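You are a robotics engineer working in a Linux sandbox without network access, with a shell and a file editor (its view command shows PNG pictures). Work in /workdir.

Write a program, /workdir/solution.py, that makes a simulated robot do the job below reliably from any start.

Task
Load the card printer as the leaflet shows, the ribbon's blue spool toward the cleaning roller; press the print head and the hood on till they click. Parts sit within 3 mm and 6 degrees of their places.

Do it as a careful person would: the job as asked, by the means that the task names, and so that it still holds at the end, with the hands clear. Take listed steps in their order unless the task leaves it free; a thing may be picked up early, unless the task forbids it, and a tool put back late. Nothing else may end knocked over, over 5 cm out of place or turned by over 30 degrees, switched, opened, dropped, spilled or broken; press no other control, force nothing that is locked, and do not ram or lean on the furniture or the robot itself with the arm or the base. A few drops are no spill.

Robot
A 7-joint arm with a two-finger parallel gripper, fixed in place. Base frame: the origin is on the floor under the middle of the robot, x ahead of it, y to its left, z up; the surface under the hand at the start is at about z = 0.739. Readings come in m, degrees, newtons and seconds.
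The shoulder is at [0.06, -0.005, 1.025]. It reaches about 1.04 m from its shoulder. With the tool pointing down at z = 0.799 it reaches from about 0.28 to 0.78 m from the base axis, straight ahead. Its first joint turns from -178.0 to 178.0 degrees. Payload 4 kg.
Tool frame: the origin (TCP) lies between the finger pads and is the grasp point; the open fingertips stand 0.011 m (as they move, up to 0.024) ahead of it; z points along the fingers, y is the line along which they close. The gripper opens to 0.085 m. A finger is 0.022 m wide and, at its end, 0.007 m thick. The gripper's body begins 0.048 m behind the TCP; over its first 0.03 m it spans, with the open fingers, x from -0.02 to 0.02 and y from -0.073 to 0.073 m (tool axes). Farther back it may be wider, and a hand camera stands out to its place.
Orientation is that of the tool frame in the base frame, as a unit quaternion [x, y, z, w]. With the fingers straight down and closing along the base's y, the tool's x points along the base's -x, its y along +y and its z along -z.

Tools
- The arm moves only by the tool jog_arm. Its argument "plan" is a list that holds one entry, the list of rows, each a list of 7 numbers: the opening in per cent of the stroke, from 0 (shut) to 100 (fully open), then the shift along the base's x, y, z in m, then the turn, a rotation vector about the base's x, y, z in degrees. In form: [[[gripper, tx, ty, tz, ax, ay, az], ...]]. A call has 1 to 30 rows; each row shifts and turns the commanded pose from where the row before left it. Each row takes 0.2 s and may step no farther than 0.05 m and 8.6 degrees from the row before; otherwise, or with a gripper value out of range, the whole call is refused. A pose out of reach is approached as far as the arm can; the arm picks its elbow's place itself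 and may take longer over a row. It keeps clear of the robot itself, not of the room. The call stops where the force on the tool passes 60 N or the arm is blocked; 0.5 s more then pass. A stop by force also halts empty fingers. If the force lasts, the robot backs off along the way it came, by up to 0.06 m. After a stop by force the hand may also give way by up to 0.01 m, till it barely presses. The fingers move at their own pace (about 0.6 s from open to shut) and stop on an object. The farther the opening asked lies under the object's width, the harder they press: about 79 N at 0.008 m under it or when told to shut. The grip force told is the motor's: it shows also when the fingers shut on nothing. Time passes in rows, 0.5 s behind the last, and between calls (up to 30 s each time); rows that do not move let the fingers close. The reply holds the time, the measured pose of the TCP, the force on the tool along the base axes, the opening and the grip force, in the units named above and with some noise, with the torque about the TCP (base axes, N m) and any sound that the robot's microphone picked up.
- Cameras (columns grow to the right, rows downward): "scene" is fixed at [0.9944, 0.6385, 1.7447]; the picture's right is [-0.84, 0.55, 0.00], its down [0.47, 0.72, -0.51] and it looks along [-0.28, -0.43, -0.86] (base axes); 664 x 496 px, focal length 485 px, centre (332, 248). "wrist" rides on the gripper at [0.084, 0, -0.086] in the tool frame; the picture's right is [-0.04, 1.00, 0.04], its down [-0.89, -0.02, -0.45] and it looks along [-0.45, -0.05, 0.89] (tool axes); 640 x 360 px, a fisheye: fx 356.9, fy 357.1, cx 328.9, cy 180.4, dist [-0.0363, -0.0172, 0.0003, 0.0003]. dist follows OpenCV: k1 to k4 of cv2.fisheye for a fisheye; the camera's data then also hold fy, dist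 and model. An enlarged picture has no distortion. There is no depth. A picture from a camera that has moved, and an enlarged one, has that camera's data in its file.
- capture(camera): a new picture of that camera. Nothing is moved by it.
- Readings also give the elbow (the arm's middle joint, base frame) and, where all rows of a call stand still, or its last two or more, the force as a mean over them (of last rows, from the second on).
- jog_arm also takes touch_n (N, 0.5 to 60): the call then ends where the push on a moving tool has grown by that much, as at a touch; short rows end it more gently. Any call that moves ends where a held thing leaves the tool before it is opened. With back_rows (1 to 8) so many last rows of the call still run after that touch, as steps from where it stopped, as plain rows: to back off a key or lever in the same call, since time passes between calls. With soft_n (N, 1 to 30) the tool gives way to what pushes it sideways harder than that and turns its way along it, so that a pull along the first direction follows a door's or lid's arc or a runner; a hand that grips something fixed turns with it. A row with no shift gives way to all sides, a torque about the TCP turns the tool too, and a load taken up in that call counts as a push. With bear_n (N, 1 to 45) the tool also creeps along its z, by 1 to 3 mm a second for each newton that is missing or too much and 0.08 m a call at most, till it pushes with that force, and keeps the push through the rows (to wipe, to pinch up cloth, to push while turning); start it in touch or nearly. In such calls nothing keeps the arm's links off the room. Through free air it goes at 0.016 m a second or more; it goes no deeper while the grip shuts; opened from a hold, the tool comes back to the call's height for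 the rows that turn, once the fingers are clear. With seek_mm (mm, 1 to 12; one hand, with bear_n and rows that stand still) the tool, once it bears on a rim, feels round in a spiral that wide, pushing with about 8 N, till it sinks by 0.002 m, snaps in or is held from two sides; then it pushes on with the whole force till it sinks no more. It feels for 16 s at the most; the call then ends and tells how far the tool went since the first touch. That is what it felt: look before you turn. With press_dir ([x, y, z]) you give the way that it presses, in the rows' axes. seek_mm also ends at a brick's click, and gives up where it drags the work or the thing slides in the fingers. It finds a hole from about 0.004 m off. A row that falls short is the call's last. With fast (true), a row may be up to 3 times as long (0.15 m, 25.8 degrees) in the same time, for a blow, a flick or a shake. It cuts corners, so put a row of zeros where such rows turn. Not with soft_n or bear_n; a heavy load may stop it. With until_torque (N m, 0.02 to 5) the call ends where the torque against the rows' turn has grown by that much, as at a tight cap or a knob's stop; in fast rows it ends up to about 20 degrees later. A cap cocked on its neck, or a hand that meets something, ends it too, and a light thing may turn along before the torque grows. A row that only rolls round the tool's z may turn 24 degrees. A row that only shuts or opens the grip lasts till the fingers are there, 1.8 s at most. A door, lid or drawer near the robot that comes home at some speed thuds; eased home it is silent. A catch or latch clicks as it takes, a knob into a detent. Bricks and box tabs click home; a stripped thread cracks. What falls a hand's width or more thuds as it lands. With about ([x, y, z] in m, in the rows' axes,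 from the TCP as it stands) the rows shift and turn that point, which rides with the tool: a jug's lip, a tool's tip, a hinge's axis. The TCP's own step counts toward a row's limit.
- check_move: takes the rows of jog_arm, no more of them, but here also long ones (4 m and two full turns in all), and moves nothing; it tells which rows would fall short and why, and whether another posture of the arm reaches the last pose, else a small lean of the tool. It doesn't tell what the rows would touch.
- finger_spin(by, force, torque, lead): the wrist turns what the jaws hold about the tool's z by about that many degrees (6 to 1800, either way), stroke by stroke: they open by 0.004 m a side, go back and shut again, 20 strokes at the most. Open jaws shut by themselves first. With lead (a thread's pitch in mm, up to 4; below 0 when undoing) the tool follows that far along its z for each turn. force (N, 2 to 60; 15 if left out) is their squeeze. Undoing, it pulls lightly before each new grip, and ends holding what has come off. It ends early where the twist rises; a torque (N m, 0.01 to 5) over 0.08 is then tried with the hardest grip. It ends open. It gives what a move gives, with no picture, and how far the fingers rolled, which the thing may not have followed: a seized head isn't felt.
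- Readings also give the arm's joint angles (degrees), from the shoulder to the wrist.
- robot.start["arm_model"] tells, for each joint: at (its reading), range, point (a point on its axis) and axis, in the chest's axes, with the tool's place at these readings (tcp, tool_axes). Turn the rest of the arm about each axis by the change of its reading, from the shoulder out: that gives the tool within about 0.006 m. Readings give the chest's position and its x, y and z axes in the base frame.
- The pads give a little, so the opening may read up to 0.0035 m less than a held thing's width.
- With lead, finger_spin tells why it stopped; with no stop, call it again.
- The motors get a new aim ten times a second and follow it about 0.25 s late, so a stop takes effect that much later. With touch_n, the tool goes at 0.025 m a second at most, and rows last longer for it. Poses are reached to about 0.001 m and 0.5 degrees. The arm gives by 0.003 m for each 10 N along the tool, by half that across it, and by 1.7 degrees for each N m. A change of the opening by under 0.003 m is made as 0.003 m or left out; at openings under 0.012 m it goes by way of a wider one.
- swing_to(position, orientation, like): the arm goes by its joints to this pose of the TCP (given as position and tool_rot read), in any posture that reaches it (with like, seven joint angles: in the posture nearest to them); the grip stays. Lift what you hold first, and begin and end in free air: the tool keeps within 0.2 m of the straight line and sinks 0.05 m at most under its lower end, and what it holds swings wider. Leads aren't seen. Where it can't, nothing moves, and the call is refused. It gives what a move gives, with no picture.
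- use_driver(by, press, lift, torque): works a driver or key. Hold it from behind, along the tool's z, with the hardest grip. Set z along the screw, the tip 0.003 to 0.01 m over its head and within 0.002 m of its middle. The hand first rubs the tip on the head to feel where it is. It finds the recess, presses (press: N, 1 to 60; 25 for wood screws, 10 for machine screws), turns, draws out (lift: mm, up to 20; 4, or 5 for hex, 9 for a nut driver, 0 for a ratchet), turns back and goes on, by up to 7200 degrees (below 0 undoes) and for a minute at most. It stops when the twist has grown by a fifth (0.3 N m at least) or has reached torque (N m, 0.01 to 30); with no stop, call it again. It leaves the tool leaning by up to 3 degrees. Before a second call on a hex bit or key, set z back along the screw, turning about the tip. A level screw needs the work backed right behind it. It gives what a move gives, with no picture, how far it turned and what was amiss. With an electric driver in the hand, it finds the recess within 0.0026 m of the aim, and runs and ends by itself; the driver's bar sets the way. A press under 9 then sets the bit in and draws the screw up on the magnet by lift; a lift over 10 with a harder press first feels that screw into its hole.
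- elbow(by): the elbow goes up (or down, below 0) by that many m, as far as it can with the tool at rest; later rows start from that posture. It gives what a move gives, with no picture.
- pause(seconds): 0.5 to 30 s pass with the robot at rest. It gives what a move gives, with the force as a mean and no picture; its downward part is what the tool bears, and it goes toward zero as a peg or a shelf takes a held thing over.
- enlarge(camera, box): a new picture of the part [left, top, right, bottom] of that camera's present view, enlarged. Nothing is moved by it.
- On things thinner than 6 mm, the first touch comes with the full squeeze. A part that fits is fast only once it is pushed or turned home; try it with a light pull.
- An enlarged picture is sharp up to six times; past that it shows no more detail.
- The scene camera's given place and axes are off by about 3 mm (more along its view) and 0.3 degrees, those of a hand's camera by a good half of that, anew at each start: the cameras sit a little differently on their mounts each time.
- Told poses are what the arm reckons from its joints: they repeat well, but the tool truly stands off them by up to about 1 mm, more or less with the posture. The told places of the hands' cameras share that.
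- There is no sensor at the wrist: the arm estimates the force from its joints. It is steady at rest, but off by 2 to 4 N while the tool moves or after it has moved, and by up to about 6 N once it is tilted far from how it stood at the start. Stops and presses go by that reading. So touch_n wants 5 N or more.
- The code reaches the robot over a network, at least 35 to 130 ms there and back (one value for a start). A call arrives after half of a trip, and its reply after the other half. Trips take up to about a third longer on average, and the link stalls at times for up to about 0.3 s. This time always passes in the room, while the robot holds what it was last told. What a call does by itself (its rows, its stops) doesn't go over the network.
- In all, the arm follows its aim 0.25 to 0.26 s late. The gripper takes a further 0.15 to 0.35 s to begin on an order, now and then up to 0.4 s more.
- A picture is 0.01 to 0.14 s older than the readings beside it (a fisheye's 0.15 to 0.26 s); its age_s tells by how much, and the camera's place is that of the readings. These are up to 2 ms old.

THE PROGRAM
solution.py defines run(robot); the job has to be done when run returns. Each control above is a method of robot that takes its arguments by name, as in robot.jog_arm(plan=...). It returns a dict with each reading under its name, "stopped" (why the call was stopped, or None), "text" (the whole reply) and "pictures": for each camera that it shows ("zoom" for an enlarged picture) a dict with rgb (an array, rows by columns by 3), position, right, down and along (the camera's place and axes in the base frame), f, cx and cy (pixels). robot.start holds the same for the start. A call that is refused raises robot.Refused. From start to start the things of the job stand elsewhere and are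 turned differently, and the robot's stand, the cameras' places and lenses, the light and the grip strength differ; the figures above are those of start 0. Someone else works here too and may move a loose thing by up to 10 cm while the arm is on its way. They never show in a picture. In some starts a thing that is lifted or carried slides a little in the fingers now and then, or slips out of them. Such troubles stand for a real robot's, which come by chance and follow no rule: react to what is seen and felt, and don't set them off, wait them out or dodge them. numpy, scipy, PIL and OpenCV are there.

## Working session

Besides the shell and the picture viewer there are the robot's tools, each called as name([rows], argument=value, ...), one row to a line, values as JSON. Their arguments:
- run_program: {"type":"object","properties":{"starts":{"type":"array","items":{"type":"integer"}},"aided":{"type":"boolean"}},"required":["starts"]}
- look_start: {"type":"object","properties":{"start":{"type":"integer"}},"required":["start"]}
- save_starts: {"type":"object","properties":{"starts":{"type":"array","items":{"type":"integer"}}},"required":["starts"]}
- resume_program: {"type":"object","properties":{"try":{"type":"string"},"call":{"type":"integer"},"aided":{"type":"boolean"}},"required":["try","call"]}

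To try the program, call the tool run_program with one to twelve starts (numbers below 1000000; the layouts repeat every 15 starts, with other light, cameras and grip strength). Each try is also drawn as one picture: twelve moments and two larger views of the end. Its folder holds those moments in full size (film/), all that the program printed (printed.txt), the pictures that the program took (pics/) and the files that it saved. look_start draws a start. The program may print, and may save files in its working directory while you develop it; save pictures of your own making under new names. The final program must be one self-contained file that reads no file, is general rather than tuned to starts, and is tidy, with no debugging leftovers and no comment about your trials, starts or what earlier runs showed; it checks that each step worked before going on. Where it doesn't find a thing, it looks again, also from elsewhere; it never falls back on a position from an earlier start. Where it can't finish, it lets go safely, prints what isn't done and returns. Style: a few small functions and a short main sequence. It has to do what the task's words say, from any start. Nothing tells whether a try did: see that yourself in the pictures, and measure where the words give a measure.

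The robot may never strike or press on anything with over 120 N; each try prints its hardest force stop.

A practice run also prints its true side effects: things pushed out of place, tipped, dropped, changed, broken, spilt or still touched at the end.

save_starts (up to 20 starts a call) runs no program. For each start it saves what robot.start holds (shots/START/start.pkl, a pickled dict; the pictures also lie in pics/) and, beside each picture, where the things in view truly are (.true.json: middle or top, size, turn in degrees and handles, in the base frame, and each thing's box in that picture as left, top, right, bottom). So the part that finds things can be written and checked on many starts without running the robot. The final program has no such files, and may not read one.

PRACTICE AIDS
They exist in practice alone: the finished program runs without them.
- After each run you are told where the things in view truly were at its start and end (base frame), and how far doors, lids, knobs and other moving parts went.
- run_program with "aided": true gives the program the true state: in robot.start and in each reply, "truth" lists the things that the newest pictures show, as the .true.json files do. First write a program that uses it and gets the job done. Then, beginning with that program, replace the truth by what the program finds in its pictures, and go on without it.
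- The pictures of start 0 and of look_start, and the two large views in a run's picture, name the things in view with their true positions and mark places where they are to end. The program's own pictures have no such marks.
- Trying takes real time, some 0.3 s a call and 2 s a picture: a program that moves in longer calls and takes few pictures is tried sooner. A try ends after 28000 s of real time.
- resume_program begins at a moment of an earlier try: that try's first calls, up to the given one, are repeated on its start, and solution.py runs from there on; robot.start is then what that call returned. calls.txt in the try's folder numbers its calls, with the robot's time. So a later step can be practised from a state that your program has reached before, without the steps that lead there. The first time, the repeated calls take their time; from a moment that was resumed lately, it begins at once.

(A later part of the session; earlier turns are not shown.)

```bash
cd /workdir/dev && md5sum /workdir/solution.py && python3 hid.py 052_start140:.669,.149,.781,58 052_start141:.61,-.09,.797,-70 052_start142:.592,.171,.781,121 052_start143:.622,-.054,.789,-72 052_start144:.64,-.175,.79,-93 053_start145:.699,.267,.783,64 053_start146:.627,.363,.775,89 053_start147:.61,-.126,.793,-95 053_start148:.642,.075,.785,68; cat hid.py; ls -la /tmp/a.png
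```

```text
5d7043dbd3a65ac33d95431f678e1425  /workdir/solution.py
"""last scene picture of the open printer: hid.py run:x,y,z,yaw ..."""
import sys,glob,json,cv2,numpy as np
ims=[]
for a in sys.argv[1:]:
    n,p=a.split(':'); x,y,z,yaw=map(float,p.split(',')); r=f'/workdir/runs/{n}/pics'; s=json.load(open(r+'/000_scene.json')); best=None
    ax=np.array([np.cos(np.radians(yaw)),np.sin(np.radians(yaw)),0])
    for f in sorted(glob.glob(r+'/*_zoom.json')):
        j=json.load(open(f))
        if j['position']!=s['position']: continue
        im=cv2.imread(f[:-4]+'png')
        def pr(q): d=q-j['position']; w=d@j['along']; return np.array([j['cx']+j['f']*(d@j['right'])/w,j['cy']+j['f']*(d@j['down'])/w]),j['f']/w
        c,k=pr(np.array([x,y,z+.045])); h,_=pr(np.array([x,y,z+.052])+.0345*ax); R=int(.115*k)
        if (c<R).any() or (c>np.array(im.shape[1::-1])-R).any(): continue
        q=int(.012*k); w=im[int(h[1])-q:int(h[1])+q,int(h[0])-q:int(h[0])+q].astype(float)
        if ((w[...,2]>1.3*w[...,1])&(w[...,1]>1.3*w[...,0])).mean()>.2 and abs(im.shape[0]/k-.5)<.12:
            best=cv2.resize(im[int(c[1])-R:int(c[1])+R,int(c[0])-R:int(c[0])+R],(420,420),interpolation=cv2.INTER_CUBIC)
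            best=np.clip(best*(235/np.percentile(best,98)),0,255).astype(np.uint8); cv2.putText(best,n+' '+f.split('/')[-1][:3],(4,16),0,.55,(0,255,255),2)
    ims.append(best if best is not None else np.zeros((420,420,3),np.uint8))
while len(ims)%3: ims.append(np.zeros((420,420,3),np.uint8))
cv2.imwrite('/tmp/a.png',np.vstack([np.hstack(ims[i:i+3]) for i in range(0,len(ims),3)]))
-rw-r--r-- 1 agent agent 2086826 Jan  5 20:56 /tmp/a.png
```

View /tmp/a.png

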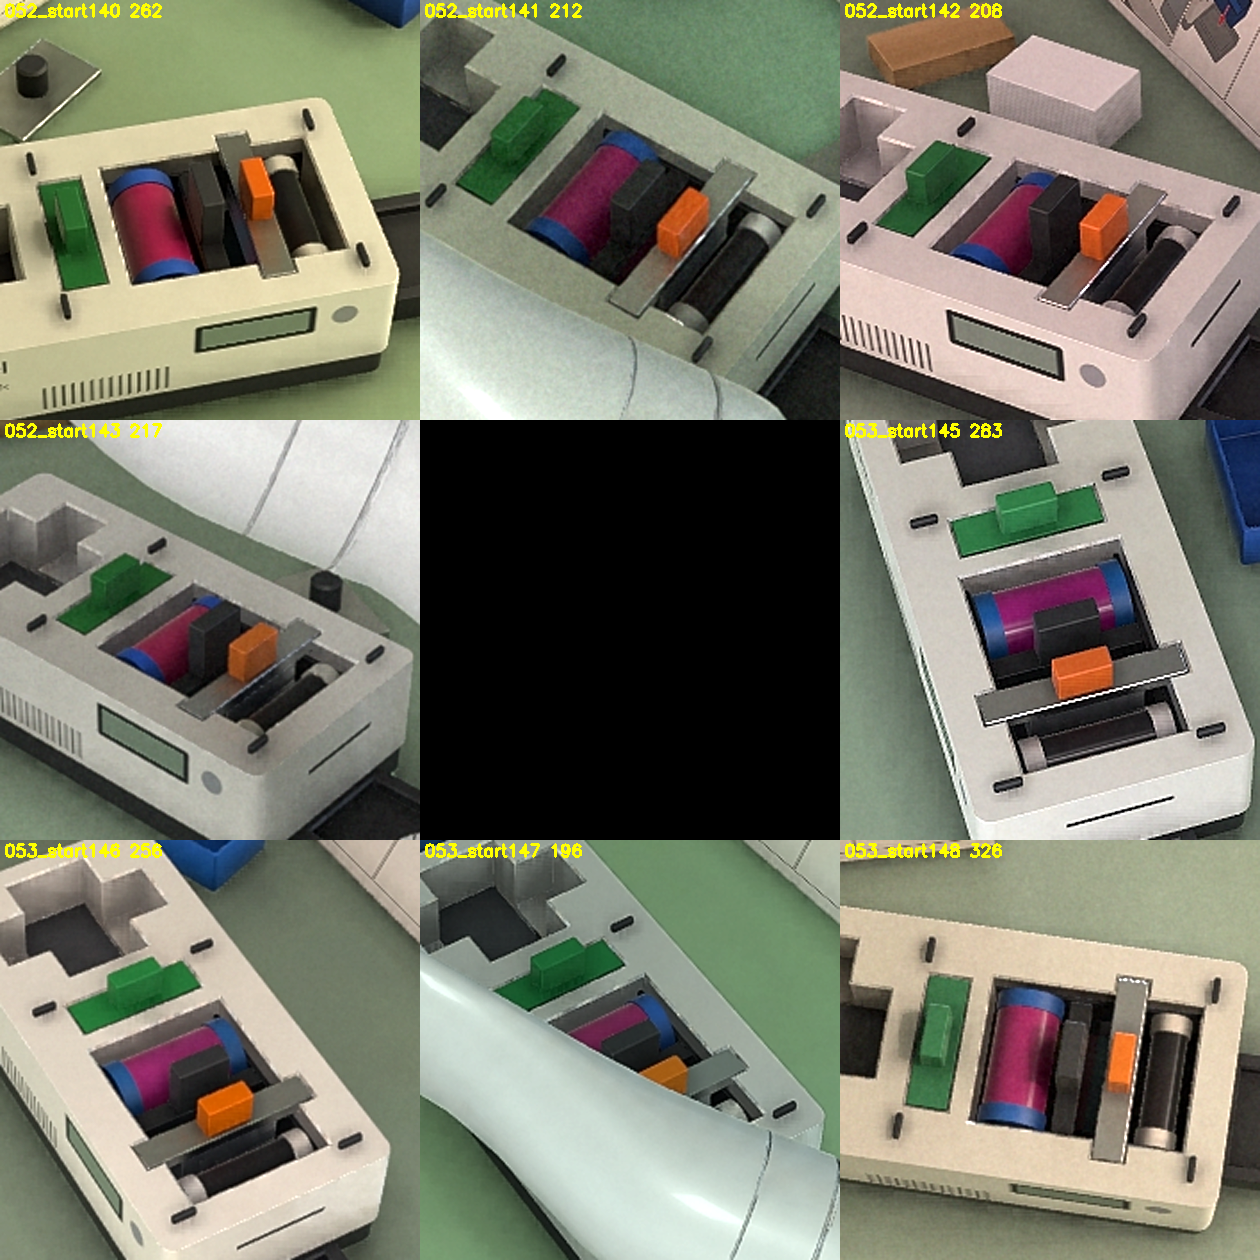

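```bash
cd /workdir/runs/052_start144 && cat printed.txt | head -40; ls pics | grep png | tr '\n' ' '; echo; grep -n -i click calls.txt | head; ls; ls film
```

```text
print head: it no longer lies where it was seen
The printer is loaded.
000_scene.png 000_wrist.png 005_zoom.png 006_zoom.png 010_zoom.png 014_zoom.png 017_zoom.png 018_zoom.png 019_zoom.png 024_zoom.png 028_zoom.png 032_zoom.png 036_zoom.png 040_zoom.png 045_zoom.png 052_zoom.png 053_zoom.png 059_zoom.png 061_zoom.png 066_zoom.png 071_zoom.png 072_zoom.png 075_zoom.png 076_zoom.png 085_zoom.png 086_zoom.png 089_zoom.png 090_zoom.png 096_zoom.png 099_zoom.png 110_zoom.png 111_zoom.png 121_zoom.png 122_zoom.png 127_zoom.png 129_zoom.png 133_zoom.png 139_zoom.png 140_zoom.png 143_zoom.png 144_zoom.png 152_zoom.png 153_zoom.png 157_zoom.png 158_zoom.png 162_zoom.png 164_zoom.png 171_zoom.png 172_zoom.png 181_zoom.png 182_zoom.png 187_zoom.png 189_zoom.png 197_zoom.png 198_zoom.png 201_zoom.png 202_zoom.png 208_zoom.png 210_zoom.png 214_zoom.png 221_zoom.png 222_zoom.png 225_zoom.png 226_zoom.png 246_zoom.png 247_zoom.png 253_zoom.png 255_zoom.png 259_zoom.png 265_zoom.png 266_zoom.png 269_zoom.png 270_zoom.png 286_zoom.png 287_zoom.png 292_zoom.png 294_zoom.png 298_zoom.png 304_zoom.png 305_zoom.png 308_zoom.png 309_zoom.png 318_zoom.png 319_zoom.png 322_zoom.png 323_zoom.png 330_zoom.png 332_zoom.png 336_zoom.png 340_zoom.png 341_zoom.png 344_zoom.png 345_zoom.png 353_zoom.png 354_zoom.png 357_zoom.png 358_zoom.png 362_zoom.png 364_zoom.png 368_zoom.png 376_zoom.png 377_zoom.png 380_zoom.png 381_zoom.png 388_zoom.png 389_zoom.png 
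calls.txt
film
film.png
pics
printed.txt
solution.py
00_0s.png
01_40s.png
02_95s.png
03_133s.png
04_168s.png
05_216s.png
06_267s.png
07_334s.png
08_420s.png
09_498s.png
10_624s.png
11_733s.png
```

```bash
cd /workdir/runs/052_start144 && python3 -c "
import cv2,numpy as np
ims=[]
for n in '171 172 181 182 187 189 197 198 201 202 208 210 214 221 222 225 226 246 247 253'.split():
    im=cv2.imread(f'pics/{n}_zoom.png'); s=min(360/im.shape[1],280/im.shape[0]); im=cv2.resize(im,None,fx=s,fy=s,interpolation=cv2.INTER_AREA)
    t=np.zeros((280,360,3),np.uint8); t[:im.shape[0],:im.shape[1]]=im[:280,:360]; cv2.putText(t,n,(4,16),0,.55,(0,255,255),2); ims.append(t)
cv2.imwrite('/tmp/b.png',np.vstack([np.hstack(ims[i:i+4]) for i in range(0,20,4)]))
"
```

```text
(no output)
```

View /tmp/b.png

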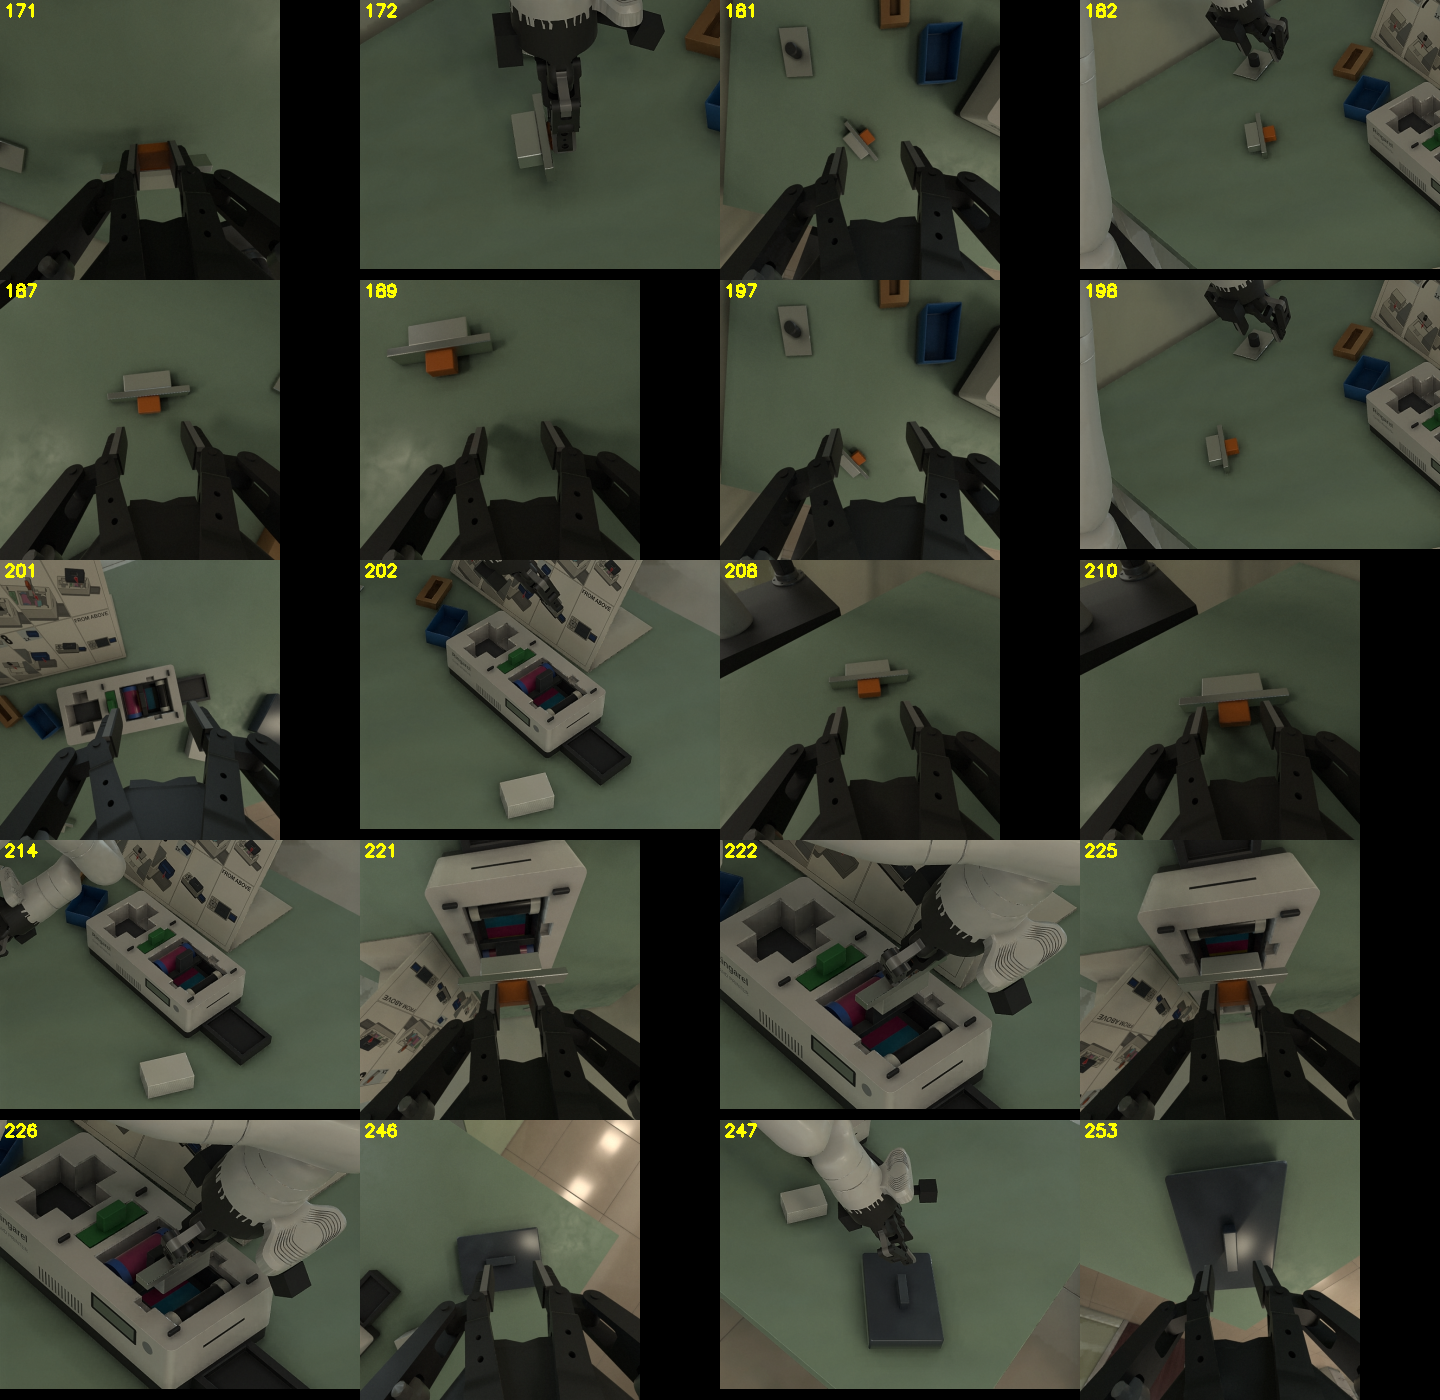

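```bash
cd /workdir/runs/052_start144 && python3 -c "
import cv2,numpy as np
ims=[]
for n in ['pics/259_zoom','pics/265_zoom','pics/266_zoom','pics/269_zoom','pics/270_zoom','film/09_498s']:
    im=cv2.imread(f'{n}.png'); s=min(560/im.shape[1],460/im.shape[0]); im=cv2.resize(im,None,fx=s,fy=s,interpolation=cv2.INTER_AREA)
    im=np.clip(im*(235/np.percentile(im,98)),0,255).astype(np.uint8)
    t=np.zeros((460,560,3),np.uint8); t[:im.shape[0],:im.shape[1]]=im[:460,:560]; cv2.putText(t,n,(4,16),0,.55,(0,255,255),2); ims.append(t)
cv2.imwrite('/tmp/c.png',np.vstack([np.hstack(ims[i:i+3]) for i in range(0,6,3)]))
"; sed -n 225,245p calls.txt | cut -c1-200; grep -n -i click /workdir/solution.py
```

```text
225 510.2 s enlarge
226 511.6 s swing_to
227 512.7 s swing_to
228 515.2 s swing_to
229 516.1 s swing_to
230 517.4 s jog_arm
231 517.6 s enlarge
232 517.8 s enlarge
233 521.6 s jog_arm
234 523.6 s jog_arm
235 523.8 s enlarge
236 523.9 s enlarge
237 527.7 s jog_arm
238 529.8 s jog_arm
239 531.0 s jog_arm
240 532.2 s jog_arm
241 533.5 s jog_arm
242 534.8 s jog_arm
243 536.0 s jog_arm
244 537.2 s jog_arm
245 538.4 s jog_arm
310:    latch: float = 0        # how far above its seat a latch holds it, till it is pressed and clicks
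685:        self.robot, self.reading, self.opening, self.clicked = robot, robot.start, STROKE, False
792:        self.clicked |= any(sound in self.reading.get("heard", "") for sound in ("snap", "click"))
1424:    """Pushes straight down, ever harder, till something clicks or the tool is that low; False if neither comes.
1426:    What clicks under a light push still gets a firm one.
1432:        lacking = min(hardest, FIRM_PRESS if arm.clicked else hardest) - force[2]
1436:    return arm.clicked
1440:    """Lowers the tool to a pose, pressing hard only if the part has to click in there; False if it doesn't get home.
1444:    free_force, arm.clicked, height = arm.force, False, goal[2, 3]
1449:            home = press(arm, free_force, HARDEST_PRESS, height - 6 * MM) and arm.clicked
```

View /tmp/c.png

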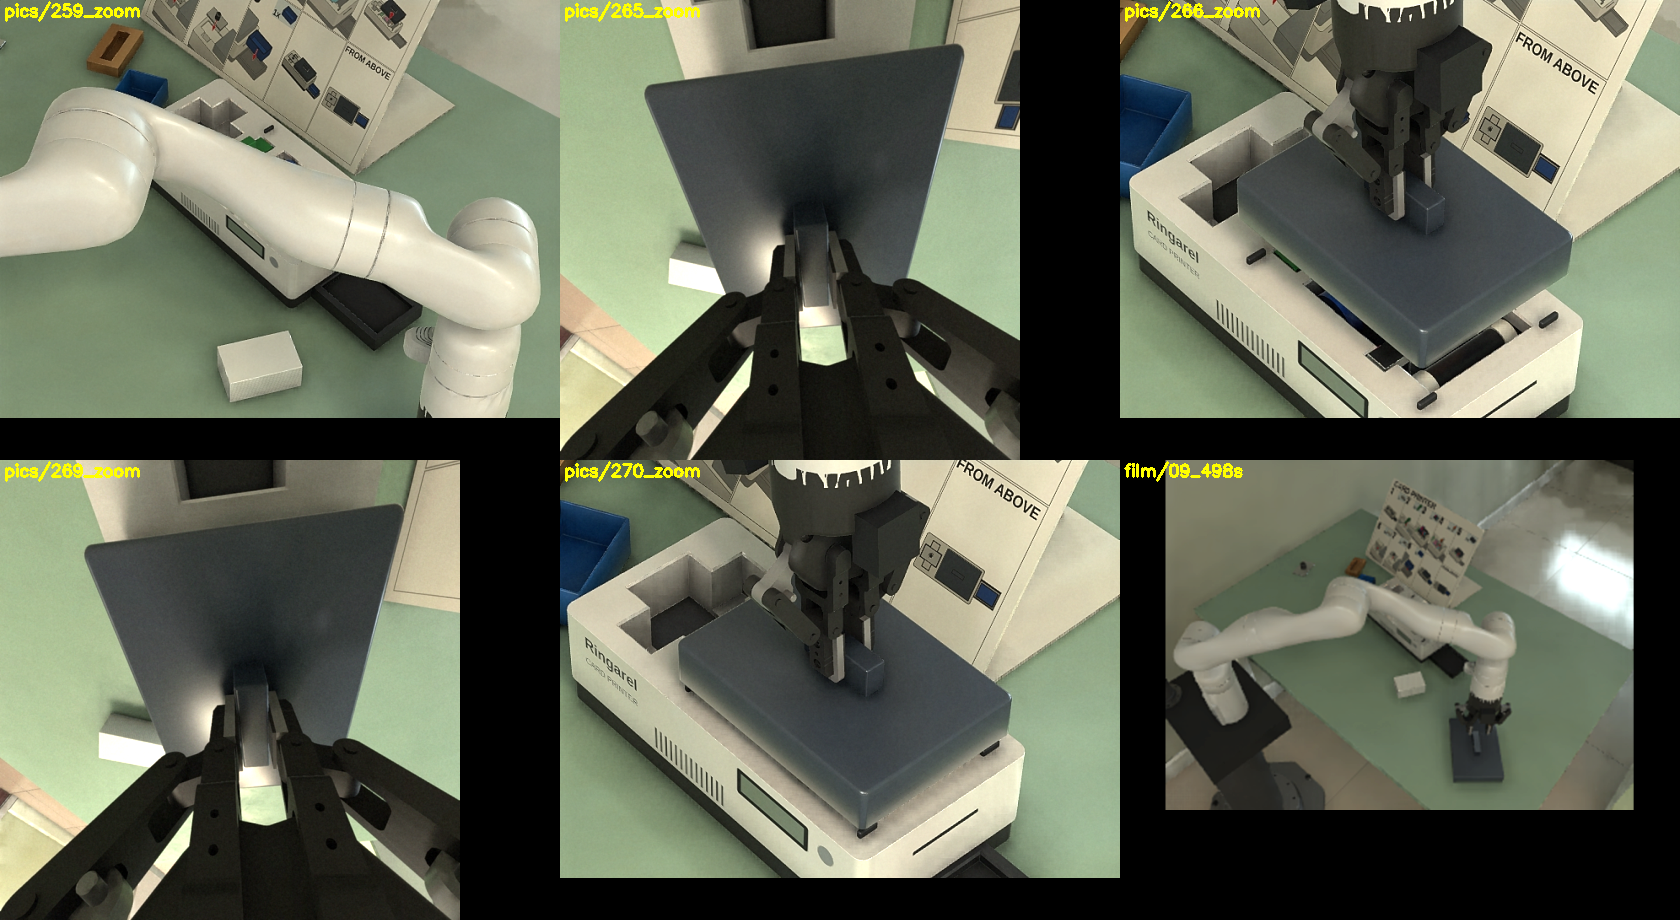

